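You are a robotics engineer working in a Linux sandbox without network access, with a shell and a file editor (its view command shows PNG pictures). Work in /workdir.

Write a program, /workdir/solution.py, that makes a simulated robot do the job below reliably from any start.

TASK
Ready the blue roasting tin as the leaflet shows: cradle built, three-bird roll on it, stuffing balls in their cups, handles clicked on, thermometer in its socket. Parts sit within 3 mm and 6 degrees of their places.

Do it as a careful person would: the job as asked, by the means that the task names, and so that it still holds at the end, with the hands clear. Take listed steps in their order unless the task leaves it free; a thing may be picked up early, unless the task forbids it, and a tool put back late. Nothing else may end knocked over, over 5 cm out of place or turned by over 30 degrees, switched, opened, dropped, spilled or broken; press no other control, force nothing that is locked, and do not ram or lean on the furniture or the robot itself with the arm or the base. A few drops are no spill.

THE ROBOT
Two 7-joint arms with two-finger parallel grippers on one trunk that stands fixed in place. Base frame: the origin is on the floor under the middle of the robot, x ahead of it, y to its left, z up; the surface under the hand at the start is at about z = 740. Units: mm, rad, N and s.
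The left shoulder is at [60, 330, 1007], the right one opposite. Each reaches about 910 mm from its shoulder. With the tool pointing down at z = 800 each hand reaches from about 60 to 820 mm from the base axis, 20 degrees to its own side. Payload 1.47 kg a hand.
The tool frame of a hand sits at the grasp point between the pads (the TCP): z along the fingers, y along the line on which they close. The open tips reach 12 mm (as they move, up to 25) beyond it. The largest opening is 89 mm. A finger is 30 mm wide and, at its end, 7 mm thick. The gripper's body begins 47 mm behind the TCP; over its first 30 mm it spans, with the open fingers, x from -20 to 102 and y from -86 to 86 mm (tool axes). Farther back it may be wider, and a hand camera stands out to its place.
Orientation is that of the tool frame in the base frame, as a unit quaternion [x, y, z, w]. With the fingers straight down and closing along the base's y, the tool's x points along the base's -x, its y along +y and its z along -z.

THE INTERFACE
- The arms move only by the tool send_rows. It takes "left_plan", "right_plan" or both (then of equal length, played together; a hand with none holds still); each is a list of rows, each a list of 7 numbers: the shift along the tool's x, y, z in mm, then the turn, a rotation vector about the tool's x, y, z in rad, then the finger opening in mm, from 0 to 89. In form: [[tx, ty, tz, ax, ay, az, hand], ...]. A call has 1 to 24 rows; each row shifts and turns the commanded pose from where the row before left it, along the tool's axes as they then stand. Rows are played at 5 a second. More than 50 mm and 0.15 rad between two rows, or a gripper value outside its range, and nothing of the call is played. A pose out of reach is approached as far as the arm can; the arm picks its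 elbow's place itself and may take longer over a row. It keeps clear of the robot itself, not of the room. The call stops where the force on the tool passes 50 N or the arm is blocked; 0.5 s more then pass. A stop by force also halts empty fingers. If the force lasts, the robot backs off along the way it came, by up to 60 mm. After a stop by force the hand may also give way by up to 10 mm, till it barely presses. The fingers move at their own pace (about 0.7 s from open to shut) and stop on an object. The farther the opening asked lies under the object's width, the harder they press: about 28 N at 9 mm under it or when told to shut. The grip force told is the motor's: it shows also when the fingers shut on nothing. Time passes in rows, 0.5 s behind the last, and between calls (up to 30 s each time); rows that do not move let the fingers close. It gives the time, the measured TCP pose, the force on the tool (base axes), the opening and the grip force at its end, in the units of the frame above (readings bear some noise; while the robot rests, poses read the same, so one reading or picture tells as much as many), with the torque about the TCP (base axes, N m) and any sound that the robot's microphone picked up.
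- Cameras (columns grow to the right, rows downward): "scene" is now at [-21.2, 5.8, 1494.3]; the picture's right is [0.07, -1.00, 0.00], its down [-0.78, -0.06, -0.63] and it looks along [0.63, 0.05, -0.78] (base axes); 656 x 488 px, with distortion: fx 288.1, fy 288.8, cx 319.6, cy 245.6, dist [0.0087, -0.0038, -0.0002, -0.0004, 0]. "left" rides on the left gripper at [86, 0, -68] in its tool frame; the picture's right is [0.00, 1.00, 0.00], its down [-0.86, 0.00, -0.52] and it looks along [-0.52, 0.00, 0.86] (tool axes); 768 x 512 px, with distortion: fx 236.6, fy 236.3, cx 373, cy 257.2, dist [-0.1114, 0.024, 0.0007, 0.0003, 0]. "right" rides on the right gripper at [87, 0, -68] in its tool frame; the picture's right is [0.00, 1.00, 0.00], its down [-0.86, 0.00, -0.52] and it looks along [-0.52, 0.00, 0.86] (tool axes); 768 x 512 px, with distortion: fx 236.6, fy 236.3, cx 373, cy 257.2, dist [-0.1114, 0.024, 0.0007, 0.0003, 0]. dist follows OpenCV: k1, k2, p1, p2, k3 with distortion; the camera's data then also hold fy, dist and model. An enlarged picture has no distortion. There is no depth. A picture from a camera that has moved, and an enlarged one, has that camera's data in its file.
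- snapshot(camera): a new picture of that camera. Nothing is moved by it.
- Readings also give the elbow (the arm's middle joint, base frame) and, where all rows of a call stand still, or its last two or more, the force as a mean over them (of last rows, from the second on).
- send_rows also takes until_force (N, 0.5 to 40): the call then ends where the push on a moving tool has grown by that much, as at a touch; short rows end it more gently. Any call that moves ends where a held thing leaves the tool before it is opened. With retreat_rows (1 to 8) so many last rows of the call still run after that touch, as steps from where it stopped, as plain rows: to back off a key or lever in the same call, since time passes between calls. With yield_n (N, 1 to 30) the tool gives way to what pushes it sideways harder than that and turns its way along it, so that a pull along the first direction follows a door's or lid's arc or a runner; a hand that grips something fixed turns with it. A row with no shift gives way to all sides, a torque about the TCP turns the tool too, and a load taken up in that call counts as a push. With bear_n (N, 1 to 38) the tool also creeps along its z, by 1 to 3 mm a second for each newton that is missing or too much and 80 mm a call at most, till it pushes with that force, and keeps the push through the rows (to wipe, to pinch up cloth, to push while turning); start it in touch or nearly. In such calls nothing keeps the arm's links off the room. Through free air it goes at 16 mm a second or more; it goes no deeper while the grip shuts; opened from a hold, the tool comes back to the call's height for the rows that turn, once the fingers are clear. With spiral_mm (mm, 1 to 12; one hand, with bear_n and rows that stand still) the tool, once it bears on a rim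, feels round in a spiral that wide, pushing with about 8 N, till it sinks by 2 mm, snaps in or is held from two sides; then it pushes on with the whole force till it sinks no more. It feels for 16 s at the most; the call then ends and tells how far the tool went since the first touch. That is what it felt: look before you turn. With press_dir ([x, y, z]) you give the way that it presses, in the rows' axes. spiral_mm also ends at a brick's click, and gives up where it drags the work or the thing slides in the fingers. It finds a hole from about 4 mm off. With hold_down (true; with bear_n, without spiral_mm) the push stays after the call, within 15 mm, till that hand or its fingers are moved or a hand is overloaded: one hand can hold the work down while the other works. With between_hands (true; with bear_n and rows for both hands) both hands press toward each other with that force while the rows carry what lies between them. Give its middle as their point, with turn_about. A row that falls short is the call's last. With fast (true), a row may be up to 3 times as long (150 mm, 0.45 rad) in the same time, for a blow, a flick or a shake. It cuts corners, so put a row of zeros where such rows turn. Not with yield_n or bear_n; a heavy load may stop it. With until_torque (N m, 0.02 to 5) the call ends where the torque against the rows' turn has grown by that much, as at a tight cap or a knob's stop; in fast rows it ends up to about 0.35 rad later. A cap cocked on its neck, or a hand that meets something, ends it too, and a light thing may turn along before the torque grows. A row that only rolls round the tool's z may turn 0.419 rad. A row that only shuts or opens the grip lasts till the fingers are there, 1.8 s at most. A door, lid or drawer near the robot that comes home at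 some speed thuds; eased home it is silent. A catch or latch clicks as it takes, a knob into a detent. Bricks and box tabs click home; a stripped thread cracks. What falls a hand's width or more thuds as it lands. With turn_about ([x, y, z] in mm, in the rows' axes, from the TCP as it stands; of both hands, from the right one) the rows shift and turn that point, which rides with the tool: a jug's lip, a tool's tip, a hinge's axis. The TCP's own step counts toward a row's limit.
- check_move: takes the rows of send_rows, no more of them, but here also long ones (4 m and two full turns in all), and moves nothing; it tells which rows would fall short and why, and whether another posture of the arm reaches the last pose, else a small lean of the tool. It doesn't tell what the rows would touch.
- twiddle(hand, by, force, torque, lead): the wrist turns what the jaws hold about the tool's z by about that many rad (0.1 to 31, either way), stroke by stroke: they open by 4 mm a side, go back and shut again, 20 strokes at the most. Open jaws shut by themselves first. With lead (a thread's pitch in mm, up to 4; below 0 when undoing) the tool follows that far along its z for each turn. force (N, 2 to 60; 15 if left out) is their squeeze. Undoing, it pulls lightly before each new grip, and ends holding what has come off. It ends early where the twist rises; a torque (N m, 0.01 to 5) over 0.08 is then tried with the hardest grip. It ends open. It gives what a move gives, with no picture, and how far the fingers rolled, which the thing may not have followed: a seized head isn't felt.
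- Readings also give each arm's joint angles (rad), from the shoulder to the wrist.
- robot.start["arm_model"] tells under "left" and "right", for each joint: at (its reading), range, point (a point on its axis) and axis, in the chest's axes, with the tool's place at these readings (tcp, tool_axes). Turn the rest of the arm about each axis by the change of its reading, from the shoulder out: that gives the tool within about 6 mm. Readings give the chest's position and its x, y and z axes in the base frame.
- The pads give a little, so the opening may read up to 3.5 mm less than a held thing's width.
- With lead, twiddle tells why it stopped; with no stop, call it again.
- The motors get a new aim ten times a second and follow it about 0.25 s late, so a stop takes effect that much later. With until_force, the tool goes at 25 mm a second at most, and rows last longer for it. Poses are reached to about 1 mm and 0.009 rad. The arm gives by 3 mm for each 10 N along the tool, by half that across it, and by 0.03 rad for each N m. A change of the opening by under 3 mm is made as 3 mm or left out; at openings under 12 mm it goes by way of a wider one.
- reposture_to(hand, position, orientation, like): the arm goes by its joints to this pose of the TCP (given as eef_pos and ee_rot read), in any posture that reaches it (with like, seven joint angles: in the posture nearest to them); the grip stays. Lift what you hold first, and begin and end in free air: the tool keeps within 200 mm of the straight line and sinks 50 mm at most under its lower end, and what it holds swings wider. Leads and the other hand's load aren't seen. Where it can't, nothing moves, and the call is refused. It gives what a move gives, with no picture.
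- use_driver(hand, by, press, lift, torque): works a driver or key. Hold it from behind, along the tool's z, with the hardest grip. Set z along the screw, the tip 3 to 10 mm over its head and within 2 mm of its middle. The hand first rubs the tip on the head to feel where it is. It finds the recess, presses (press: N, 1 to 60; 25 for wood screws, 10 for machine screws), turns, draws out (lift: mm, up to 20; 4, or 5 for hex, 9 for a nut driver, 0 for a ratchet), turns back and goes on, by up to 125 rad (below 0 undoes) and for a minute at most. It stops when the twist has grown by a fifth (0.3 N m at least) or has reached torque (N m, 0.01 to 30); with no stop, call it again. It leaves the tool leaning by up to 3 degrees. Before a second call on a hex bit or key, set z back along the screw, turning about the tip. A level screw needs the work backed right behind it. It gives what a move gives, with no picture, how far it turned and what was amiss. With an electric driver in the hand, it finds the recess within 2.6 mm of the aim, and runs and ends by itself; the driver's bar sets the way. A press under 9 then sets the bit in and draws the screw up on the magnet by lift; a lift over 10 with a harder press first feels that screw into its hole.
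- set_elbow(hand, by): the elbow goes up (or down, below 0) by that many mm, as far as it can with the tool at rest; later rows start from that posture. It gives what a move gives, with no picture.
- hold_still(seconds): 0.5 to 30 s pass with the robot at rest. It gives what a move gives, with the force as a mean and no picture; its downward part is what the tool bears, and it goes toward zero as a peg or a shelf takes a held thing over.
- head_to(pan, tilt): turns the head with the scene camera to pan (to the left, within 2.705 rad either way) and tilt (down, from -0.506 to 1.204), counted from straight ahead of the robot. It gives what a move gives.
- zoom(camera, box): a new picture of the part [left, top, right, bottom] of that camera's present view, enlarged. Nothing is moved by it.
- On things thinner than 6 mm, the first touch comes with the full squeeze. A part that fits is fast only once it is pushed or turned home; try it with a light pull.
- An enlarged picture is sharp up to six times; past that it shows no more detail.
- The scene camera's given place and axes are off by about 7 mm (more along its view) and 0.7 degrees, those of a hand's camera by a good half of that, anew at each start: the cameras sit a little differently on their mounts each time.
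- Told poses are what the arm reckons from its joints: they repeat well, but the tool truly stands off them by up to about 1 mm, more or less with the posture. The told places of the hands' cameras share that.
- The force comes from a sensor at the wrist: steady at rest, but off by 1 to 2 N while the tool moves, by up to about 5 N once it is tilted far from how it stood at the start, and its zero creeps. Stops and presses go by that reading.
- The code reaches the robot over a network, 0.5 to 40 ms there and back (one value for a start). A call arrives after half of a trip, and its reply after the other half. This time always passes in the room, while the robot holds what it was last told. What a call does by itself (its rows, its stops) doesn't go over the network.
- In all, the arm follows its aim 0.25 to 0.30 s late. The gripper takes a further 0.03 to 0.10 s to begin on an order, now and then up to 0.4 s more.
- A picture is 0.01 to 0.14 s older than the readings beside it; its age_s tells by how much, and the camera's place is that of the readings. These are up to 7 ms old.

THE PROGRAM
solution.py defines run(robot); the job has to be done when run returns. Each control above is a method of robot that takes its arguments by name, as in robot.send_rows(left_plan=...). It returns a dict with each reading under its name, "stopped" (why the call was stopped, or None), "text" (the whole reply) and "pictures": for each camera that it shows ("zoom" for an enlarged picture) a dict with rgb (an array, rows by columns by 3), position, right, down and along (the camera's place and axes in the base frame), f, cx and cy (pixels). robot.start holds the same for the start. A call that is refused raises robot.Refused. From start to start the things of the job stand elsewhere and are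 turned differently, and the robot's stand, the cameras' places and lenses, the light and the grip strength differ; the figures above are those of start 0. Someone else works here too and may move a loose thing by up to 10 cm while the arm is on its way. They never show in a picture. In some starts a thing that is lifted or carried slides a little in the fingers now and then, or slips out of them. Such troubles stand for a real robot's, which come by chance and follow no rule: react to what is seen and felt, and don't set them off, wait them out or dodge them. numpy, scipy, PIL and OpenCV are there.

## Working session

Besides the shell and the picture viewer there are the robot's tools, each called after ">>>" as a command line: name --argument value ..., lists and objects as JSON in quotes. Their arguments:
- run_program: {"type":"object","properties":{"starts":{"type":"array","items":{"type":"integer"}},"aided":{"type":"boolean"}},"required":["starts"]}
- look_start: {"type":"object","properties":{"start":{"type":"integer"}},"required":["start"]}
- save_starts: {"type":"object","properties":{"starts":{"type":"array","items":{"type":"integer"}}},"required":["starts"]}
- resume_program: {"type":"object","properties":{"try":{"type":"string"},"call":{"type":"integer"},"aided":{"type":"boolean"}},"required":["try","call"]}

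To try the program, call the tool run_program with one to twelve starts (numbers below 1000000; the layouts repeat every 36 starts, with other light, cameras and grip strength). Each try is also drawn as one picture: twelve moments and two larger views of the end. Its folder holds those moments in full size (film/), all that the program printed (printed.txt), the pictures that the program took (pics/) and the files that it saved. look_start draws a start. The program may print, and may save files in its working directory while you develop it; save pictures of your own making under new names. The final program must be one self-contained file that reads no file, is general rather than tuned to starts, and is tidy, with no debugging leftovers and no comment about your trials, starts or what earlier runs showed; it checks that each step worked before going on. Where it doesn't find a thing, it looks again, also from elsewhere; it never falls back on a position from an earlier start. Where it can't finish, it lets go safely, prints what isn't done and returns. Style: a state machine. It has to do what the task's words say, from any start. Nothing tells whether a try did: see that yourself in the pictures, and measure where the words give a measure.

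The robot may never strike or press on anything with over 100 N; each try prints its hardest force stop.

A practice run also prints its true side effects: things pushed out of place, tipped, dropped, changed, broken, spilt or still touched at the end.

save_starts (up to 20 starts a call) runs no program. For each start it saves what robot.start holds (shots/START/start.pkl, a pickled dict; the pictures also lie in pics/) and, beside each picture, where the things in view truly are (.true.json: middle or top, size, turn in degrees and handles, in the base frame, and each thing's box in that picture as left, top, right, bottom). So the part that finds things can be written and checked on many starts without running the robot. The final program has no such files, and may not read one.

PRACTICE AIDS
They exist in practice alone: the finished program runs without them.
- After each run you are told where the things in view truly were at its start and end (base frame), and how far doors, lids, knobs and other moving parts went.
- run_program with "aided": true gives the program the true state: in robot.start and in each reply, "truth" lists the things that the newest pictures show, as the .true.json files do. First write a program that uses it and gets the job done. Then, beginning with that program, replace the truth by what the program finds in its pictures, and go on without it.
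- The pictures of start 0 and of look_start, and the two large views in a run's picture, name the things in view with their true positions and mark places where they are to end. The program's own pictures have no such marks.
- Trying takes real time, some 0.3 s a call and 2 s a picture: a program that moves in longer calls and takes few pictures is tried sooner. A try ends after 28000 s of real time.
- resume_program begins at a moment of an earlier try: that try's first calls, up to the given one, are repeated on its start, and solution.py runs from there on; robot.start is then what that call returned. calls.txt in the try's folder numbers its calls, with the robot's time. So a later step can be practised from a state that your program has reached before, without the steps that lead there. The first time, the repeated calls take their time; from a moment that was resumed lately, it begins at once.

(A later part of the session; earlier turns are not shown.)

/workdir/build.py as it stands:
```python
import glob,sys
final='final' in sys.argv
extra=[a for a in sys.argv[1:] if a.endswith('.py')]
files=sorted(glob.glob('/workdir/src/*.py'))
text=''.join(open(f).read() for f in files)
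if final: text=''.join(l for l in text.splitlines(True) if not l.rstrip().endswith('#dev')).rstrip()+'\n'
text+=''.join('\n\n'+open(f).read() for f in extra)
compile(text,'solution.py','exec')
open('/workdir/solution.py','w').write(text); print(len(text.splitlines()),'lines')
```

```bash
cd /workdir && cat src/80_job.py
```

```text
# ---------------------------------------------------------------- the job

PATIENCE, TOLERANCE = 8, 2.1
PATIENCE = 5  #dev
ROUND_THE_TIN = [(0, 0), (-240, 130), (-240, -130), (0, 280), (0, -280), (170, 130), (170, -130), (-240, 360), (-240, -360)]
PROBES = [(0.0, 0.0)] + [radius * turn(Z, angle)[:2, 0] for radius, step in ((1.6, 60), (3.1, 36))
                         for angle in range(0, 360, step)]


class State(Enum):
    START = auto()
    CALIBRATE = auto()
    SURVEY = auto()
    SEARCH = auto()
    CONFIRM = auto()
    CHOOSE = auto()
    AIM = auto()
    DRAG = auto()
    GRASP = auto()
    LIFT = auto()
    CARRY = auto()
    SEAT = auto()
    RELEASE = auto()
    CLICK = auto()
    CHECK = auto()
    INSPECT = auto()
    RECOVER = auto()
    FINISH = auto()
    DONE = auto()


def round_about(thing, margin):
    """Points that frame a thing in a picture."""
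    skin = thing.kind.shape.skin
    return carry(thing.pose, list(itertools.product(*zip(skin.min(0) - margin, skin.max(0) + margin))))


def squared_up(T):
    """The pose (tool frame) of a part, once the pads have pressed its sides flat against them."""
    normal = T[:3, np.abs(T[1, :3]).argmax()]
    out = twist([0, 0, 0, *np.degrees(np.cross(normal * np.sign(normal[1]), Y))]) @ T
    out[:3, 3] = T[:3, 3]
    return out


class Job:
    """The state machine. Each state is a method that returns the next state; a Setback leads to RECOVER.

    setbacks, and shifts of parts on the table, are counted since the last part went in. seen is the held part's pose as
    the hand's camera last had it. leads are spots near which a missing part may be, and suspects may be such parts."""

    def __init__(self, robot):
        self.robot = robot
        self.hands = [Hand(robot, "left"), Hand(robot, "right")]
        self.scene = Camera(robot, "scene")
        self.world = World(tuple(self.hands))
        self.move = self.seen = self.trouble = None
        self.calibrated, self.setbacks, self.shifts = False, 0, 0
        self.inspections, self.leads, self.suspects = [], [], []

    def run(self, state=State.START):
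        while state is not State.DONE:
            log("==", state.name); checkpoint(self, state)  #dev
            try:
                state = getattr(self, state.name.lower())()
            except Exception as setback:
                if not isinstance(setback, Setback): import traceback; traceback.print_exc()  #dev
                log("SETBACK", setback); print("setback in", state.name, setback)  #dev
                self.trouble, state = setback, State.FINISH if state is State.RECOVER else State.RECOVER

    # ------------------------------------------------------------ moving and looking

    @property
    def hand(self):
        return self.hands[0]

    def use(self, hand):
        """Makes this the working hand, with the other one out of the way."""
        if hand is not self.hand:
            self.park()
            self.world.move_tin(self.world.tin.pose @ inverse(self.hand.bias) @ hand.bias)
            self.hands.reverse()

    def swing(self, goal):
        if not self.hand.swing_to(goal):
            raise Setback("the arm was stopped on its way")

    def park(self):
        if not self.hand.parked:
            self.travel(self.hand.gate)
            self.swing(self.hand.rest)
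            self.hand.parked = True

    def travel(self, goal):
        """Takes the working hand to goal on a clear path."""
        hand, held, clutter = self.hand, self.world.held, self.world.clutter()
        if hand.parked:
            hand.parked = False
            self.swing(hand.gate)
        if goal is hand.aim:
            return
        legs = plan_path(hand, goal, clutter, carry(held.pose, held.kind.shape.skin[::2]) if held else None)
        if legs is None:
            raise Setback("there is no clear way for the arm")
        for stretch in stretches(legs, 50 if clutter.round_arm(hand.side, goal) > 45 else 25):
            hand.raise_elbow(min(clutter.round_arm(hand.side, T) for leg in stretch for T in leg))
            if not hand.follow(stretch, 160 if held else 220):
                raise Setback("the arm was stopped on its way")
        hand.raise_elbow(clutter.round_arm(hand.side, goal))

    def overview(self):
        self.park()
        pose, pictures = camera_pose(self.scene.lens), []
        for xs, ys in itertools.product(((150, 530), (530, 930)), ((-520, -140), (-140, 240), (240, 640))):
            pictures.append(self.scene.picture(pose, list(itertools.product(xs, ys, (TABLE, TABLE + 40)))))
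        return Overview(from_above(pictures, (120, -560), (1000, 700)))

    def beside(self, hover, step):
        """A free pose about step (tool axes) from hover, on either side; hover itself if there is none."""
        hand, clutter = self.hand, self.world.clutter()
        poses = (raised(hover, up) @ shift(*np.multiply(step, share)) for up in (0, 20) for share in (1, -1, 0.6, -0.6))
        return next((T for T in poses if strain(hand.side, T) < 9 and clutter.round(hand.side, T, hand.opening) > 12),
                    hover)

    def look(self, points, *poses):
        pictures = []
        for T in poses:
            self.travel(T)
            pictures.append(self.hand.picture(points))
        return pictures

    def find_tin_in(self, picture, span):
        T = self.world.fit([picture], self.world.tin, span)
        if T is None:
            raise Setback("the tin isn't where it was")
        return T

    def sight_tin(self, pictures):
        """Blends these pictures into what is known of the tin's pose (if it has moved, they alone count).

        The cameras' poses are then shifted to match, so that the pictures measure against the tin."""
        world = self.world
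        T = world.fit(pictures, world.tin, [6, 6, 1, 0.2, 0.2, 2])
        if T is None or support(pictures, TIN.shape, T) < 0.45:
            raise Setback("the tin isn't where it was")
        change = untwist(inverse(world.tin.pose) @ T)
        world.sightings = 1 if np.linalg.norm(change[:2]) > 4 or abs(change[5]) > 1.2 else world.sightings + 1
        world.move_tin(world.tin.pose @ twist(change * max(1 / world.sightings, 0.4)))
        for picture in pictures:
            picture.pose = world.tin.pose @ inverse(T) @ picture.pose

    # ------------------------------------------------------------ states: getting to know the table

    def start(self):
        for hand in self.hands:
            hand.parked = hand.parked or (hand.swing_to(hand.gate) and hand.swing_to(hand.rest))
        view = self.overview()
        self.world.room.pose = self.world.find_room(view.picture, 170)
        self.world.find_leaflets(view)
        self.world.find_tin(view)
        return State.CALIBRATE

    def calibrate(self):
        """Corrects the mounts of all cameras by their views of the tin, and measures where the side wall stands."""
        world, tin, reckoned = self.world, self.world.tin, {}
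        corner = carry(world.room.pose, [(-40, 40, 0), (-40, -400, 0), (550, 40, 0)])
        for hand in world.hands:
            self.use(hand)
            hand.opening, views = 89.0, []
            for distance, twist_by in ((280, 0), (240, 75), (240, -75)):
                T = viewpoint(hand, world.clutter(), tin.pose[:3, 3], distance, twist_by)
                if T is not None:
                    picture, = self.look(np.r_[round_about(tin, 25), carry(T, FINGERS.points)], T)
                    slide = 18 if views else 48
                    views.append((picture, self.find_tin_in(picture, [slide, slide, 16, 0.7, 0.7, 3])))
                    world.move_tin(views[-1][1])
            if not views:
                raise Setback("the tin is out of reach")
            fingers = finger_views([picture for picture, _ in views])
            hand.camera.mount, off, tip = calibrate(
                (TIN.shape, [20, 20, 0, 0.2, 0.2, 3], [(picture, tin.pose, T) for picture, T in views]),
                (FINGERS, [0.3, 0.3, 0.3, 0, 0, 0], fingers))
            proofs = [support([picture], TIN.shape, tin.pose @ off) for picture, _ in views]
            proofs.append(np.mean([support([picture], FINGERS, tool @ tip) for picture, tool, _ in fingers]))
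            log("mount", hand.name, untwist(hand.camera.mount), pv(tin.pose @ off), "tip", tip[:3, 3], np.round(proofs, 2))  #dev
            if min(proofs) < 0.45 or np.linalg.norm(tip[:3, 3]) > 5:
                raise Setback("the views of the tin and of the fingers don't agree")
            world.move_tin(tin.pose @ off)
            hand.move_tip(tip)
            reckoned[hand] = tin.pose
            if hand.side > 0:
                world.room.pose = world.find_room(*self.look(corner, hand.gate), 45)
        for hand in world.hands:
            hand.bias = inverse(tin.pose) @ reckoned[hand]
        self.park()
        of_tin, of_room = (self.scene.picture(camera_pose(self.scene.lens), points) for points in (round_about(tin, 50), corner))
        self.scene.mount, *_ = calibrate(
            (TIN.shape, [0.3, 0.3, 0.3, 0.05, 0.05, 0.1], [(of_tin, tin.pose, self.find_tin_in(of_tin, [48, 48, 0, 0, 0, 3]))]),
            (ROOM.shape, [1, 1, 0.3, 0, 0, 0.1], [(of_room, world.room.pose, world.find_room(of_room, 45))]))
        log("mount scene", untwist(self.scene.mount))  #dev
        self.calibrated, world.sightings = True, 1
        return State.SURVEY

    def survey(self):
        world, view = self.world, self.overview()
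        world.find_leaflets(view)
        world.find_tin(view)
        world.forget_absent(view)
        self.suspects += world.find_parts(view)
        self.leads += list(world.tin.pose[:2, 3] + ROUND_THE_TIN)
        return State.CARRY if world.held else State.CHOOSE

    def look_round(self, point, distance, frame):
        """Pictures of the points in frame, from several sides of point, with the handiest hand; none if it is out of reach."""
        for hand in sorted(self.hands, key=lambda hand: np.linalg.norm(point - shoulder(hand.side)) - 150 * (hand is self.hand)):
            twists = np.array([65, 0, -65]) + (0, 0, 25, -25)[self.setbacks % 4]
            poses = [viewpoint(hand, self.world.clutter(), point, distance, twist_by) for twist_by in twists]
            poses = [T for T in poses if T is not None]
            if len(poses) > 1:
                self.use(hand)
                hand.opening = 89.0
                return self.look(frame, *poses)
        return []

    @property
    def certainty(self):
        """The proof at which a part that was missing counts as found."""
        return 0.52 - 0.02 * self.setbacks

    def search(self):
        """Looks at the table round the next lead, for all that is missing or has shifted."""
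        world, point = self.world, np.r_[self.leads.pop(0)[:2], TABLE]
        pictures = self.look_round(point, 290, point + list(itertools.product((-170, 170), (-170, 170), [0])))
        if pictures:
            log("searching", point, [p.number for p in pictures]); _SEARCHES.append((_plain(self, {}, self.robot), point, [(p.number, p.pose, p.tool, p.fingers) for p in pictures])); pickle.dump(_SEARCHES, open("searches.pkl", "wb"))  #dev
            world.take_stock(pictures)
            for kind in PARTS:
                self.suspects += world.find_strays(pictures, kind, point, 190, self.certainty + 0.08)
        return State.CHOOSE

    def confirm(self):
        """Takes a close look at what may be a missing part."""
        thing = self.suspects.pop(0)
        point = thing.pose[:3, 3]
        pictures = self.look_round(point, 230, round_about(thing, 35)) if self.world.missing(thing.kind) else []
        if pictures:
            log("searching", point, [p.number for p in pictures], "close", thing.kind.name); _SEARCHES.append((_plain(self, {}, self.robot), point, [(p.number, p.pose, p.tool, p.fingers) for p in pictures])); pickle.dump(_SEARCHES, open("searches.pkl", "wb"))  #dev
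            self.world.find_strays(pictures, thing.kind, point, 35, self.certainty)
        return State.CHOOSE

    def choose(self):
        world = self.world
        if self.suspects:
            return State.CONFIRM
        if self.leads and any(map(world.missing, PARTS)):
            return State.SEARCH
        world.adopt()
        place, self.leads = world.due(), []
        stage = place and place.kind
        if stage in (ROLL, HANDLE, None) and stage not in self.inspections:
            self.inspections.append(stage)
            return State.INSPECT
        if not place:
            return State.FINISH
        things = [thing for thing in world.loose if thing.kind is place.kind]
        if world.missing(place.kind) and not (things and self.setbacks > 1):
            raise Setback(f"a {place.kind.name} is not in sight")
        if self.shifts > PATIENCE:
            raise Setback(f"shifting the {place.kind.name} doesn't bring it within reach")
        astray = [thing for thing in things if world.in_tin(thing.pose[:3, 3])]
        self.move = plan_step(world, self.hands, astray or things, place) or plan_step(world, self.hands, things, place)
        if not self.move:
            self.lose_sight_of((astray or things)[0], "can't be brought to its place")
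        log("move", self.move.hand.name, place.kind.name, pv(self.move.pick), "->", pv(self.move.put), self.move.place is not None)  #dev
        return State.AIM

    # ------------------------------------------------------------ states: taking a part

    def lose_sight_of(self, thing, why="isn't where it was"):
        self.world.loose.remove(thing)
        self.world.doubts.append(thing)
        self.leads.append(thing.pose[:3, 3])
        raise Setback(f"the {thing.kind.name} {why}")

    def aim(self):
        world, thing, hover = self.world, self.move.thing, backed(self.move.pick)
        self.use(self.move.hand)
        self.hand.opening = self.move.opening
        pictures = self.look(round_about(thing, 22), self.beside(hover, thing.kind.sidestep), hover)
        spans = level_span(thing.pose, 10, 6, 3, 1), level_span(thing.pose, 6, 4, 6, 8)
        T = world.fit(pictures, thing, *spans, turns=thing.kind.alike)
        if T is None:
            self.lose_sight_of(thing)
        thing.pose = T
        planned, self.move = self.move, plan_step(world, [self.hand], [thing], world.due())
        if not self.move or (planned.grip and not self.move.grip):
            self.shifts += 1
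            return State.CHOOSE
        return State.GRASP if self.move.grip else State.DRAG

    def approach(self):
        """Brings the open fingers to the move's pick pose, with a last look at the part on the way."""
        hand, move, thing = self.hand, self.move, self.move.thing
        hand.opening = move.opening
        if max(apart(hand.aim, backed(move.pick))) > 8:
            self.travel(backed(move.pick))
        hand.go(backed(move.pick, 32))
        pictures = [hand.picture(round_about(thing, 15))]
        if self.world.share_shown(pictures, thing) > 0.35:
< truncated lines 310-313 >
...ght_of(thing)
        if hand.feel(move.pick, 15, 4) and hand.pose[2, 3] > move.pick[2, 3] + (1.5 if move.grip else 5.5):
            hand.go(backed(move.pick))
            raise Setback("the fingers met something on their way down")

    def drag(self):
        hand, move = self.hand, self.move
        self.approach()
        for _ in range(6):
            if not hand.feel(raised(move.put, hand.aim[2, 3] - move.put[2, 3]), 25, 14):
                break
        hand.go(backed(hand.aim))
        self.world.loose.remove(move.thing)
        self.leads.append(move.put[:3, 3])
        self.shifts += 1
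        return State.SURVEY

    def grasp(self):
        world, hand, move, kind = self.world, self.hand, self.move, self.move.thing.kind
        self.approach()
        if move.grip.sink and not hand.stopped:
            hand.feel(backed(move.pick, -move.grip.sink), 3, 1.5)
        if kind.squeeze:
            hand.pinch(move.grip.width - kind.bite, kind.squeeze)
        else:
            hand.open_to(move.grip.width - kind.bite)
        if not self.gripping():
            hand.open_to(move.opening)
            hand.go(backed(move.pick))
            raise Setback(f"the fingers missed the {kind.name}")
        world.loose.remove(move.thing)
        world.held = held = Thing(kind, inverse(hand.pose) @ move.pick @ inverse(move.grip.pose))
        log("held", untwist(held.pose @ move.grip.pose))  #dev
        held.pose[1, 3] = inverse(move.grip.pose)[1, 3] if kind is FRAME else 0.0
        if kind in (FRAME, HANDLE) or move.grip.rough:
            held.pose = squared_up(held.pose)
        if kind is not BALL:
            self.seen = self.fit_held(self.picture_held(), held.pose, (2.5, 1.5, 2.5), (0.7, 1.5, 0.7))
        return State.LIFT

    def gripping(self):
        """Whether the fingers bear on the part. A light squeeze is noisy, so it is read twice before it counts as none."""
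        hand = self.hand
        if hand.squeeze < 0.5:
            hand.play([hand.aim])
        return 2.5 < hand.gap < self.move.grip.width + 3 and hand.squeeze >= 0.5

    def picture_held(self):
        held = self.world.held
        return self.hand.picture(round_about(Thing(held.kind, self.hand.pose @ held.pose), 10))

    def fit_held(self, picture, pose, slides, turns):
        """The held part's pose in the tool frame as the picture has it, within slides and turns (tool axes) of pose."""
        kind, axes = self.world.held.kind, np.abs(pose[:3, :3].T).round(1)
        T = self.world.fit([picture], Thing(kind.squashed or kind, picture.tool @ pose), np.r_[axes @ slides, axes @ turns])
        if T is not None: log("  in hand", untwist(inverse(picture.tool) @ T @ self.move.grip.pose))  #dev
        return pose if T is None else inverse(picture.tool) @ T

    def has_slid(self):
        """Whether the held part has moved in the fingers since it was last seen; if so, its pose is corrected."""
        held = self.world.held
        if not self.gripping():
            raise Setback(f"the {held.kind.name} has slipped out of the fingers")
        if held.kind is BALL:
            return False
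        picture, shape = self.picture_held(), (held.kind.squashed or held.kind).shape
        poses = [self.seen, self.fit_held(picture, self.seen, (5, 0, 5), (0, 5, 0)),
                 self.fit_held(picture, self.seen, (15, 0, 15), (0, 25, 0))]
        proofs = [support([picture], shape, picture.tool @ pose) for pose in poses]
        log("  slid?", np.round(proofs, 2))  #dev
        if max(proofs) < 0.3 and self.move.place:
            raise Setback(f"the {held.kind.name} isn't where it was in the fingers")
        now = poses[np.argmax(proofs - np.array([0, 0.08, 0.13]))]
        if now is self.seen:
            return False
        log("SLID", untwist(now @ inverse(self.seen))); print("slid", held.kind.name, untwist(now @ inverse(self.seen)).round(1))  #dev
        held.pose, self.seen = now @ inverse(self.seen) @ held.pose, now
        return True

    def lift(self):
        """Lifts the part. One that is caught, or is slipping but still held, is set down again to be taken afresh."""
        hand, held, low = self.hand, self.world.held, self.hand.aim
        if hand.go(raised(low, 50), 60):
            self.has_slid()
            return State.CARRY
        if not self.gripping():
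            raise Setback(f"the {held.kind.name} didn't come up")
        print("put back", held.kind.name); log("PUT BACK")  #dev
        hand.feel(low, 15, 2.5)
        held.pose, self.move.place = inverse(hand.pose) @ self.move.thing.pose, None
        return State.RELEASE

    # ------------------------------------------------------------ states: putting it in its place

    def goal_aside(self):
        """Where to lay the held part down on the table, or None. Fingers that reach under it let go of it a little higher."""
        world, move, held = self.world, self.move, self.world.held
        others = (rest_spots(world, held, lay) for lay in held.kind.lays)
        for spots in itertools.chain([move.stopover], others):
            goals = [raised(T @ twin, by) for T in spots for twin in held.kind.twins for by in (0, 2.5, 5)]
            goal = plan_put(world, self.hand, move.grip.width, goals) if goals else None
            if goal is not None:
                return goal
        return None

    def carry(self):
        world, hand, move, held = self.world, self.hand, self.move, self.world.held
        seat = None if move.grip.rough else plan_put(world, hand, move.grip.width, seats(world, world.due()))
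        aside = self.goal_aside() if seat is None or self.setbacks % 3 == 2 else None
        goal, move.place = (seat, world.due()) if aside is None else (aside, None)
        if goal is None:
            raise Setback(f"there is nowhere to put the {held.kind.name}")
        move.put = goal @ inverse(held.pose)
        self.travel(raised(move.put, 50))
        if move.place:
            on_tin = inverse(world.tin.pose) @ goal
            self.sight_tin([hand.picture(round_about(world.tin, 10))])
            goal = world.tin.pose @ on_tin
            if held.kind is HANDLE:
                goal = self.over_pegs(goal)
        if self.has_slid():
            return State.CARRY
        move.put = goal @ inverse(held.pose)
        return State.SEAT

    def over_pegs(self, goal):
        """A handle's goal, set over the pegs of its frame as they stand: a frame can lean in its slot."""
        world, hover = self.world, self.hand.aim
        frame = min((part for part in world.placed if part.kind is FRAME), key=lambda part: apart(part.pose, goal)[0])
        pictures = self.look(round_about(frame, 8), self.beside(hover, (0, 45, 0)), self.beside(hover, (0, -45, 0)))
        self.travel(hover)
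        T = world.fit(pictures, frame, [2, 2, 2, 0.3, 3, 0.6])
        if T is None:
            raise Setback("a frame isn't in its slot")
        return flat(*carry(T, (0, 0, 87))[:2], goal[2, 3], yaw_of(goal) + wrap(yaw_of(T) - yaw_of(frame.pose)))

    def seat(self):
        hand, move, kind = self.hand, self.move, self.world.held.kind
        if not move.place:
            hand.feel(raised(move.put, 7), 25, 4)
        elif kind is FRAME:
            self.tip_in()
        elif kind in (HANDLE, THERMOMETER):
            self.enter(raised(move.put, move.place.entry + 3), 9)
        elif kind is BALL:
            if self.enter(raised(move.put, 24), 19):
                hand.feel(raised(move.put, 5), 3, 2)
        else:
            hand.settle(raised(move.put, move.place.entry + 4))
        if not (move.place and kind is HANDLE):
            hand.feel(raised(hand.aim, move.put[2, 3] - hand.aim[2, 3] - 2.5), *{BALL: (3, 2), ROLL: (3, 3)}.get(kind, (5, 5)))
        height = hand.pose[2, 3] - move.put[2, 3]
        log("seat height", height, "error", hand.pose[:2, 3] - move.put[:2, 3])  #dev
        if not self.gripping():
            raise Setback(f"the {kind.name} has slipped out of the fingers")
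        if move.place and height > (4 if kind is FRAME else 7):
            raise Setback(f"the {kind.name} doesn't go down into its place")
        if move.place and kind is THERMOMETER:
            deeper = (raised(move.put, -depth) for depth in (18, 12, 6))
            hand.feel(next((T for T in deeper if self.world.clutter().round_hand(T, hand.gap + 6) > 1.5), hand.aim), 8, 4)
        return State.RELEASE

    def enter(self, above, depth):
        """Lowers the held part from above by depth; where it is stopped, tries again to the side. True if it had to."""
        hand = self.hand
        for probe in PROBES:
            hand.settle(shift(*probe) @ above)
            if not hand.feel(raised(hand.aim, -depth), 3, 5):
                log("entered at", probe)  #dev
                return any(probe)
            hand.go(raised(hand.aim, above[2, 3] - hand.aim[2, 3]), 30)
            if not self.gripping():
                break
        raise Setback(f"the {self.world.held.kind.name} doesn't find its way in")

    def tip_in(self):
        """Enters a frame in its slot: one corner first, along to the slot's end, and then the other corner."""
        hand, held = self.hand, self.world.held
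        frame = self.move.put @ held.pose
        end = -np.sign(frame[:3, 1] @ (frame[:3, 3] - shoulder(hand.side)))

        def tool(inset, height, tilt):
            corner = shift(0, end * 57.8)
            return frame @ corner @ shift(0, -end * inset, height) @ turn(X, -end * tilt) @ inverse(held.pose @ corner)

        self.enter(tool(2.5, 23, 3.5), 8.5)
        correction = shift(*(hand.aim[:3, 3] - tool(2.5, 14.5, 3.5)[:3, 3]))
        hand.feel(correction @ tool(-1.5, 14.5, 3.5), 3, 2.5)
        correction = shift(*(hand.aim[:3, 3] - tool(0, 14.5, 3.5)[:3, 3]))
        hand.feel(correction @ tool(0, 14.5, 0), 6, 6)
        log("tipped in", correction[:3, 3], hand.pose[2, 3] - self.move.put[2, 3])  #dev

    def release(self):
        world, hand, move = self.world, self.hand, self.move
        move.thing.pose, world.held = hand.pose @ world.held.pose, None
        world.loose.append(move.thing)
        hand.open_to(move.grip.width + move.thing.kind.slack)
        hand.go(backed(hand.aim, 25), 40)
        hand.go(backed(hand.aim, 45))
        if move.place:
            return State.CLICK if move.thing.kind is HANDLE else State.CHECK
        if move.thing.kind is HANDLE:
            move.thing.pose = flat(*move.thing.pose[:2, 3], TABLE, yaw_of(move.thing.pose)) @ FACE_UP
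        self.shifts += 1
        self.setbacks += self.setbacks % 3 == 2
        return State.CHOOSE

    def click(self):
        """Presses a handle home with the shut fingers: at its middle, and if need be toward each end."""
        hand, hover, handle = self.hand, self.hand.aim, self.move.thing
        lowest = carry(hover, (-13 * np.clip(10 * hover[2, 0], -1, 1), 0, fingertips(0)))
        hand.open_to(0)
        for along in (0, 35, -35):
            above = shift(*(carry(handle.pose, (along, 0, 12)) - lowest)) @ hover
            hand.go(above)
            clicked = hand.feel(raised(above, -14), 5, 4) and (hand.snapped or hand.press(32))
            log("click", clicked, hand.pose[2, 3] - above[2, 3])  #dev
            hand.go(above, 40)
            if clicked:
                break
        hand.opening = self.move.opening
        hand.go(hover)
        handle.pose = raised(handle.pose, -self.move.place.drop)
        if not clicked:
            raise Setback("the handle doesn't click on")
        return State.CHECK

    def check(self):
        hover, place = self.hand.aim, self.move.place
        self.world.install(self.move.thing, place)
        pictures = self.look(round_about(self.world.tin, 10), hover, self.beside(hover, place.kind.sidestep))
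        self.sight_tin(pictures)
        if not self.world.verify(pictures, place, TOLERANCE + 0.2 * self.setbacks):
            self.leads.append(self.world.tin.pose[:3, 3])
            raise Setback(f"the {place.kind.name} doesn't sit right")
        self.setbacks = self.shifts = 0
        return State.CHOOSE

    def inspect(self):
        """Another look at the uppermost parts, which only lie in their places and could have been shifted since."""
        world, hand = self.world, self.hand
        poses = (viewpoint(hand, world.clutter(), carry(world.tin.pose, (x, 0, 20)), 250) for x in (-50, 50))
        pictures = self.look(round_about(world.tin, 10), *(T for T in poses if T is not None))
        if pictures:
            self.sight_tin(pictures)
            bare = any(thing.kind is ROLL and not world.in_tin(thing.pose[:3, 3]) for thing in world.loose)
            topped = any(part.kind is HANDLE for part in world.placed)
            world.verify_shown(pictures, (FRAME, ROD) if bare else (ROLL, BALL), 4.2 if topped else 3.0)
            self.leads.append(world.tin.pose[:3, 3])
        return State.CHOOSE

    # ------------------------------------------------------------ states: trouble, and the end

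    def recover(self):
        world, hand, slipping = self.world, self.hand, "left the tool" in (self.hand.stopped or "")
        self.setbacks += 1
        if self.move:
            self.move.hand.failures += [self.move.put] if world.held else [self.move.pick]
        if not hand.parked and hand.aim[2, 3] < TABLE + 150:
            hand.feel(within_reach(hand.side, raised(hand.aim, 40)), 25, 15)
        dropped = world.held and not self.gripping()
        if dropped:
            print("LOST", world.held.kind.name, hand.pose[:3, 3].round(), _CALLS[0]); log("LOST", world.held.kind.name)  #dev
            world.held, self.leads = None, [hand.pose[:3, 3]]
        if self.setbacks > PATIENCE:
            return State.FINISH
        if not self.calibrated:
            return State.START
        if dropped:
            return State.INSPECT
        if world.held and slipping:
            return State.CARRY
        return State.CHOOSE if self.leads and not world.held else State.SURVEY

    def finish(self):
        world, hand = self.world, self.hand
        if world.held:
            with suppress(Exception):
                goal = self.goal_aside()
                self.travel(tool_pose((*free_spots(world)[0], 900), 0) if goal is None
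                            else raised(goal @ inverse(world.held.pose), 30))
            with suppress(Exception):
                if not hand.parked:
                    hand.feel(raised(hand.aim, TABLE - carry(hand.aim, world.held.skin)[:, 2].min()), 15, 4)
                    hand.open_to(self.move.opening)
                    hand.go(backed(hand.aim))
                    world.held = None
        with suppress(Exception):
            self.park()
        undone = Counter(place.kind.name for place in world.places if not place.part)
        if undone:
            print(f"Stopped because {self.trouble}. Not in place:", ", ".join(f"{n} x {name}" for name, n in undone.items()))
        return State.DONE


def run(robot):
    Job(robot).run()
```

```bash
cd /workdir && cat dev/mkresume.py && cat dev/x_stop2.py && ls -d */064_start49 064_start49 2>/dev/null; grep -n "^==\|SETBACK\|checkpoint" $(ls -d */064_start49 064_start49 2>/dev/null | head -1)/log.txt | sed -n '140,220p'
```

```text
import sys,glob,pickle,base64,zlib,subprocess
# mkresume.py RUN STATE [extra.py ...] : builds solution.py that resumes from that checkpoint
d=sorted(glob.glob(f'/workdir/runs/{sys.argv[1]}*'))[0]
raw=open(f'{d}/state{int(sys.argv[2]):03d}.pkl','rb').read()
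name,call,_=pickle.loads(raw)
open('/workdir/dev/x_resume.py','w').write(f'''
import base64, zlib
def revived(robot):
    name, call, plain = pickle.loads(zlib.decompress(base64.b64decode({base64.b64encode(zlib.compress(raw))!r})))
    job = _revive(plain, {{}}, robot)
    _CALLS[2] = call
    for h in job.hands: h.note(robot.start) if h.name + "_eef_pos" in robot.start else None
    _CALLS[0] = 0
    fresh = Job.__new__(Job)
    for k, v in getattr(Job, "_defaults", {{}}).items():
        if not hasattr(job, k): setattr(job, k, v)
    return job, State[name]
def run(robot):
    job, state = revived(robot)
    if "experiment" in globals(): return experiment(job, state)
    job.run(state)
''')
subprocess.run(['python3','/workdir/build.py','/workdir/dev/x_resume.py',*sys.argv[3:]])
print('try',d.split('/')[-1],'call',call,'state',name)
STOP[0] = 2
runs/064_start49
994:== LIFT
997:== CARRY
998:checkpoint 46 call 349
1005:== SEAT
1006:checkpoint 47 call 352
1023:== RELEASE
1024:checkpoint 48 call 359
1031:== CHECK
1037:== CHOOSE
1038:checkpoint 49 call 364
1040:== AIM
1053:== GRASP
1065:== LIFT
1068:== CARRY
1069:checkpoint 50 call 377
1076:== SEAT
1077:checkpoint 51 call 380
1094:== RELEASE
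1095:checkpoint 52 call 387
1102:== CHECK
1110:== CHOOSE
1111:checkpoint 53 call 393
1113:== AIM
1122:== GRASP
1134:== LIFT
1137:== CARRY
1138:checkpoint 54 call 403
1143:== SEAT
1144:checkpoint 55 call 405
1161:== RELEASE
1162:checkpoint 56 call 412
1169:== CHECK
1177:== CHOOSE
1178:checkpoint 57 call 418
1180:== AIM
1193:== GRASP
1205:== LIFT
1208:== CARRY
1209:checkpoint 58 call 431
1214:== SEAT
1215:checkpoint 59 call 433
1232:== RELEASE
1233:checkpoint 60 call 440
1240:== CHECK
1248:== CHOOSE
1249:checkpoint 61 call 446
1251:== AIM
1260:== GRASP
1272:== LIFT
1275:== CARRY
1276:checkpoint 62 call 456
1281:== SEAT
1282:checkpoint 63 call 458
1299:== RELEASE
1300:checkpoint 64 call 465
1307:== CHECK
1315:== CHOOSE
1316:checkpoint 65 call 471
1318:== AIM
1327:== GRASP
1339:== LIFT
1342:== CARRY
1343:checkpoint 66 call 481
1354:== SEAT
1355:checkpoint 67 call 486
1372:== RELEASE
1373:checkpoint 68 call 493
1380:== CHECK
1388:== CHOOSE
1389:checkpoint 69 call 499
1390:== INSPECT
1391:checkpoint 70 call 499
1418:== CHOOSE
1419:checkpoint 71 call 505
1421:== AIM
1434:== GRASP
1447:== LIFT
1456:== CARRY
1457:checkpoint 72 call 519
1477:== SEAT
1478:checkpoint 73 call 527
```

```bash
cd /workdir && cat src/27_kinds.py
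```

```text
def fingertips(gap):
    """How far the fingertips reach beyond the tool's origin at an opening."""
    return np.sqrt(55 ** 2 - (gap / 2 - 9) ** 2) - 30


@dataclass(eq=False)
class Grip:
    """A pose of the tool in a thing's frame, and how wide it leaves the thing. A rough grip only serves to shift it.

    The fingers go deeper by sink unless they touch the floor first, as their rounded ends would squeeze a thin thing out."""

    pose: np.ndarray
    width: float
    cost: float = 0.0
    rough: bool = False
    sink: float = 0.0


@dataclass(eq=False)
class Kind:
    """A sort of thing.

    rests: the ways it lies on a floor at z = 0, under the sign by which it is then first noticed.
    period: the turn on the floor after which it looks the same. proof: the least support that counts as seen.
    twins: moves that leave it the same. The fingers come wider than a grip's width by margin, shut under it by bite and let
    go by slack. squeeze: the light grip force that food is held with. squashed: how it looks in the fingers, if they change it.
    sidestep leads from one close look at it to the next (tool axes). tumbles: more ways it may lie after a fall.
    lays: the ways it is laid down on the table between two moves, the handiest first; its last rest if none are given.
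    alike: turns after which it looks much the same from above.
    leeway: how much farther than usual it may seem off its place, where it is hard to measure or its seat holds it."""

    name: str
    shape: Shape
    rests: dict
    period: float
    colour: str = ""
    proof: float = 0.4
    count: int = 1
    twins: list = ()
    grips: list = ()
    margin: float = 10.0
    bite: float = 10.0
    slack: float = 10.0
    squeeze: float = None
    squashed: "Kind" = None
    spin_axis: int = None
    sidestep: tuple = (0, 45, 0)
    tumbles: list = ()
    lays: list = ()
    alike: list = ()
    leeway: float = 0.0

    def __post_init__(self):
        self.lays = self.lays or [T for some in self.rests.values() for T in some][-1:]

    def locate(self, pictures, T, span, grain=0.7):
        span = np.array(span, float)
        if self is BALL:
            return locate_ball(pictures, T, span)
        if self.spin_axis is not None:
            span[3 + self.spin_axis] = 0
        return locate(pictures, self.shape, T, span, grain)


@dataclass(eq=False)
class Thing:
    kind: Kind
    pose: np.ndarray

    @property
    def skin(self):
        return carry(self.pose, self.kind.shape.skin)

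    @property
    def solids(self):
        return self.kind.shape.solids_at(self.pose)


def grips(width, depth, pitches=(0,), rolls=(0,), offsets=(0,), alongs=(0,), at=np.eye(4), cost=0.0, rough=False, sink=0.0):
    """Grips from above that close along y, the fingertips depth beyond the point at.

    alongs move that point along the thing's x, and offsets move the fingers along the tool's."""
    return [Grip(at @ shift(along) @ turn(X, 180) @ turn(Y, pitch) @ turn(X, roll) @ shift(offset, 0, depth - fingertips(width)),
                 width, cost + 0.03 * abs(offset + along) + 0.01 * abs(roll), rough, sink)
            for pitch, roll, offset, along in itertools.product(pitches, rolls, offsets, alongs)]


def spins(axis, angles, flips=(np.eye(4),)):
    return [turn(axis, angle) @ flip for angle in angles for flip in flips]


def handle_grips(pitch, roll):
    """Rough grips all along a handle, with the lowest corner of the open fingers just over the floor."""
    slope = np.abs((turn(Y, pitch) @ turn(X, roll))[2, :3])
    return grips(18, min((6 - slope[:2] @ (15, 21)) / slope[2], 0), (pitch,), (roll,), alongs=(0, 28, -28, 52, -52),
                 at=shift(pitch / 3), cost=0.02 * abs(pitch) + 0.05 * abs(roll), rough=True, sink=2)


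HANDLE_SLANTS = [*itertools.product((0, 20, -20, 35, -35), (0, 10, -10)), (50, 0), (-50, 0), (0, 17), (0, -17)]
FINGERS, IN_STAND = fingers_shape(), shift(0, 0, 68)
FACE_UP, ABOUT_TO_FALL_FACE_UP = shift(0, 0, 7.5), shift(0, 0, 13) @ turn(X, 40)
POST_GRIPS = [grip for y, k, (pitch, z, offset, depth) in itertools.product((52.3, -52.3), (1, -1), (
    (0, 62, 0, 4), (25, 66, 0, 8), (45, 63, -15, 3), (55, 64, -15, 2.6), (80, 66, 0, -0.5), (100, 66, 0, -0.5),
    (120, 56, 15, 2.4), (135, 56, 15, 3)))
    for grip in grips(11, depth, (k * pitch,), offsets=(k * offset,), at=shift(0, y, z), rough=True, sink=2)]
EDGE_GRIPS = [grip for k in (1, -1)
              for grip in grips(42.3, 2, at=shift(0, 0, 21.1) @ turn(Y, 90 * k) @ turn(Z, 90), cost=1.0, rough=True, sink=2)]
ROOM = Kind("table", room_shape(), {}, 360)
LEAFLET = Kind("leaflet", leaflet_shape(), {}, 360)
TIN = Kind("tin", tin_shape(), {"blue": [np.eye(4)]}, 180, "blue", 0.3)
TRAY = Kind("tray", tray_shape(), {"white": [np.eye(4)]}, 90, "white")
STAND = Kind("stand", stand_shape(), {"brown": [np.eye(4)]}, 0, "brown", 0.5)
FRAME = Kind("frame", frame_shape(), {"rack": [shift(0, 0, 8)]}, 180, proof=0.36, count=2, twins=HALF_TURNS,
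             grips=grips(6, 0, (0, 8, 16, -8, -16), at=flat(0, 0, 19, 90)) + POST_GRIPS + EDGE_GRIPS, margin=14, slack=14,
             lays=[np.eye(4), shift(0, 0, 3) @ turn(Y, 90)],
             tumbles=[shift(0, 0, z) @ turn(Y, tilt) for z, tilt in ((1, 0), (3, 25), (3, 50), (3, 70), (3.5, 90), (22, 104))])
ROD = Kind("rod", rod_shape(), {"rack": [shift(0, 0, 19.5)], "lines": [shift(0, 0, 6)]}, 180, proof=0.28, count=5,
           twins=spins(X, range(-30, 31, 5), HALF_TURNS),
           grips=grips(6.5, 7, (0, 10, -10), sink=1.5) + grips(6.5, 4.5, (0, 10, -10, 20, -20), cost=2.0, sink=3)
           + grips(6.5, 4.5, (0, 15, -15), alongs=(20, -20, 40, -40, 60, -60), rough=True, sink=3)
           + grips(6.5, 2, (10, -10), alongs=(0, 40, -40), cost=3.0, rough=True, sink=3),
           margin=9, slack=9, spin_axis=0, tumbles=[shift(0, 0, z) @ turn(Y, tilt) for z, tilt in ((40, 0), (28, 12), (28, -12))])
ROLL = Kind("roll", roll_shape(), {"meat": [shift(0, 0, 28.3)]}, 180, "meat", 0.3,
            twins=spins(X, range(-20, 21, 5), HALF_TURNS),
            grips=grips(46.5, 14.5, (0, 10, -10)) + grips(46.5, 11.5, (0, 10, -10, 20, -20), cost=1.5),
            margin=24, bite=1.5, slack=15, squeeze=4.3, spin_axis=0, leeway=1.2, tumbles=[shift(0, 0, 60)],
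            squashed=Kind("squashed roll", squashed_roll_shape(), {}, 180, proof=0.3, spin_axis=0))
BALL = Kind("ball", Sphere(15.5), {"crust": [shift(0, 0, 15.3)]}, 0, "crust", 0.45, count=8,
            twins=spins(Z, range(0, 360, 15)),
            grips=grips(31, 5, (0, 4, 7, 10, 16, 23, 30, -10), (0, 8, -8), (0, 4, -4))
            + grips(31, 3.5, (0, 4, 7, 10, 20), (15, -15, 21, -21), (0, 4), cost=0.5)
            + grips(31, 5, (38,), rough=True) + grips(31, 3.5, (45, 50, 55), rough=True),
            margin=11, bite=2.6, slack=6, squeeze=2.3, sidestep=(-70, 0, 0), leeway=1.0, tumbles=[shift(0, 0, 50)])
HANDLE = Kind("handle", handle_shape(), {"red": [FACE_UP]}, 180, "red", 0.5, count=2, twins=HALF_TURNS,
              grips=grips(18, 0, (0, 10, -10, 20, -20)) + grips(15, -2.5, (0, 8, -8), at=turn(X, 90), rough=True)
              + [grip for pitch, roll in HANDLE_SLANTS for grip in handle_grips(pitch, roll)],
              slack=5, leeway=np.inf, lays=[FACE_UP, ABOUT_TO_FALL_FACE_UP], alike=[turn(X, 90)],
              tumbles=[shift(0, 0, 9) @ turn(X, 90), *(shift(0, 0, z) @ turn(Y, tilt) for z, tilt in ((45, 0), (25, 15), (25, -15)))])
THERMOMETER = Kind("thermometer", thermometer_shape(),
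                   {"corners": [shift(0, 0, 19.4) @ turn(Y, 90), shift(0, 0, 20.5) @ turn(Y, 74.7)]}, 360, proof=0.28,
                   twins=spins(Z, range(0, 360, 10)),
                   grips=grips(39, 6, (0, 10, 20, 30))
                   + grips(39, 7, (-22, -30, -38, -45, -52), offsets=(0, 6), cost=0.5)
                   + grips(39, 7, (36, 42, 48), offsets=(0, -6, 6), cost=0.5)
                   + grips(39, 5, (60, -60, 75, -75, 90, -90, 105, -105, 120, -120), rough=True)
                   + grips(13, -7, (0, 20, -20), at=turn(X, 90), rough=True)
                   + [grip for z in (-24, -36) for grip in grips(8, 5, (0, 15, -15, 30, -30, 45, -45), (0, 12, -12),
                                                                 at=shift(0, 0, z) @ turn(Y, 90), cost=1.0, rough=True)],
                   margin=11, slack=5, spin_axis=2, leeway=1.5,
                   tumbles=[IN_STAND, shift(0, 0, 6.7) @ turn(Y, 180), shift(0, 0, 25) @ turn(Y, 125)])
PARTS = FRAME, ROD, ROLL, BALL, HANDLE, THERMOMETER


class Rack:
    """The rack in which all the parts of a kind lie side by side: its own kind, their kind as one row, their slots."""

    def __init__(self, kind, shape, slots):
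        self.kind, row = Kind("rack", shape, {}, 180), Shape()
        self.slots = [slot @ kind.rests["rack"][0] for slot in slots]
        for slot in self.slots:
            row.add(kind.shape, slot)
        self.row = Kind(kind.name + "s", row, {"rack": [np.eye(4)]}, 180, proof=kind.proof)


RACKS = {FRAME: Rack(FRAME, rack_shape((45, 50), (17, 31), 21), [shift(x) for x in (-24, 24)]),
         ROD: Rack(ROD, rack_shape((70, 77), (55, 65), 24), [shift(0, y) for y in range(-64, 65, 32)])}


@dataclass(eq=False)
class Place:
    """Where a part belongs in the tin's frame; part is what sits there.

    Where the fingers have no room farther down, the part is let go of drop mm higher. It goes in from entry mm above that."""

    kind: Kind
    pose: np.ndarray
    entry: float
    drop: float = 0.0
    part: Thing = None


def leaflet_steps():
    """The places of all parts, in the leaflet's order. Places in one list may be filled in any order."""
    rods = [Place(ROD, shift(0, y, TIN_FLOOR + z), 14) for y, z in NOTCHES]
    return [[Place(FRAME, shift(x, 0, TIN_FLOOR), 20) for x in (SLOT_X, -SLOT_X)],
            rods[:1], rods[1:3], rods[3:],
            [Place(ROLL, shift(0, 0, TIN_FLOOR + 59.4), 3)],
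            [Place(BALL, shift(x, y, TIN_FLOOR + 15.3), 3) for x, y in CUPS],
            [Place(HANDLE, flat(x, 0, TIN_FLOOR + 75.2 + 7.5, 90), 6, 6) for x in (SLOT_X, -SLOT_X)],
            [Place(THERMOMETER, shift(SOCKET_X, 0, TIN_FLOOR + 63.6), 14, 17.4)]]
```

```bash
cd /workdir && grep -n "^==\|SETBACK\|checkpoint\|LOST" runs/064_start49/log.txt | sed -n '220,290p' | tr '\n' ' '
```

```text
1478:checkpoint 73 call 527 1485:== RELEASE 1486:checkpoint 74 call 529 1493:== CLICK 1517:== CHECK 1526:== CHOOSE 1527:checkpoint 75 call 546 1529:== AIM 1538:== GRASP 1553:== LIFT 1563:== CARRY 1564:checkpoint 76 call 558 1578:== CARRY 1579:checkpoint 77 call 562 1594:== SEAT 1595:checkpoint 78 call 567 1601:== RELEASE 1602:checkpoint 79 call 569 1609:== CHOOSE 1610:checkpoint 80 call 572 1612:== AIM 1621:== GRASP 1638:SETBACK the fingers missed the handle 1639:== RECOVER 1640:checkpoint 81 call 584 1643:== SURVEY 1659:== CHOOSE 1660:checkpoint 82 call 594 1662:== AIM 1674:== GRASP 1689:== LIFT 1696:== CARRY 1697:checkpoint 83 call 608 1717:SETBACK the handle isn't where it was in the fingers 1718:== RECOVER 1719:checkpoint 84 call 617 1720:== SURVEY 1733:== CARRY 1734:checkpoint 85 call 625 1742:== SEAT 1743:checkpoint 86 call 628 1749:== RELEASE 1750:checkpoint 87 call 630 1757:== CHOOSE 1758:checkpoint 88 call 633 1760:== AIM 1769:== GRASP 1778:SETBACK the handle isn't where it was 1779:== RECOVER 1780:checkpoint 89 call 641 1783:== CHOOSE 1784:checkpoint 90 call 642 1785:== SEARCH 1803:== CHOOSE 1804:checkpoint 91 call 651 1806:== AIM 1817:== DRAG 1828:== SURVEY 1843:== CHOOSE 1844:checkpoint 92 call 669 1846:== AIM 1856:== GRASP 1863:SETBACK the handle isn't where it was 1864:== RECOVER 1865:checkpoint 93 call 677 1868:== CHOOSE 1869:checkpoint 94 call 678 1870:== SEARCH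 1888:== CHOOSE 1889:checkpoint 95 call 687 1891:== AIM 
```

```bash
cd /workdir && python3 dev/mkresume.py 064_start49 80
```

```text
2553 lines
try 064_start49 call 572 state CHOOSE
```

>>> resume_program --try "064_start49" --call 572

```text
start 49: the program ran to its end; ended at 1197 s after 137 calls; force stops 0; side effects: none; picture: runs/072_start49/film.png
truly, at the start (base frame, mm): blue roasting tin middle [565.0, 60.0, 758.0], turned -90.0 degrees; cradle frame middle [458.0, 300.0, 791.0], turned -83.0 degrees; cradle frame middle [463.0, 253.0, 791.0], turned -83.0 degrees; cradle rod middle [616.0, 357.0, 759.0], turned -86.0 degrees; cradle rod middle [648.0, 360.0, 759.0], turned -86.0 degrees; cradle rod middle [680.0, 362.0, 759.0], turned -86.0 degrees; cradle rod middle [712.0, 365.0, 759.0], turned -86.0 degrees; cradle rod middle [744.0, 367.0, 759.0], turned -86.0 degrees; three-bird roll middle [629.0, -240.0, 772.0], turned -90.0 degrees; stuffing ball middle [337.0, 23.0, 755.0], turned -23.0 degrees; stuffing ball middle [331.0, -167.0, 755.0], turned -143.0 degrees; stuffing ball middle [764.0, -179.0, 755.0], turned -116.0 degrees; stuffing ball middle [321.0, -324.0, 755.0], turned -126.0 degrees; stuffing ball middle [513.0, -319.0, 759.0], turned -97.0 degrees; stuffing ball middle [405.0, -7.0, 755.0], turned 62.0 degrees; stuffing ball middle [719.0, -269.0, 755.0], turned -25.0 degrees
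truly, at the end (base frame, mm): blue roasting tin middle [565.0, 60.0, 758.0], turned -90.0 degrees; cradle frame middle [565.0, -35.0, 787.0], turned -90.0 degrees; cradle frame middle [566.0, 155.0, 787.0], turned -90.0 degrees; cradle rod middle [565.0, 62.0, 770.0], turned -90.0 degrees; cradle rod middle [587.0, 60.0, 780.0], turned -90.0 degrees; cradle rod middle [543.0, 59.0, 780.0], turned -90.0 degrees; cradle rod middle [607.0, 60.0, 786.0], turned -90.0 degrees; cradle rod middle [524.0, 60.0, 786.0], turned -90.0 degrees; three-bird roll middle [565.0, 60.0, 803.0], turned -90.0 degrees; stuffing ball middle [480.0, 28.0, 759.0], turned 22.0 degrees; stuffing ball middle [479.0, -39.0, 759.0], turned -173.0 degrees; stuffing ball middle [649.0, 93.0, 759.0], turned -132.0 degrees; stuffing ball middle [481.0, 158.0, 759.0], turned 45.0 degrees; stuffing ball middle [649.0, -39.0, 759.0], turned -97.0 degrees; stuffing ball middle [651.0, 158.0, 759.0], turned 107.0 degrees; stuffing ball middle [652.0, 27.0, 759.0], turned -25.0 degrees
setback in AIM the handle isn't where it was
```

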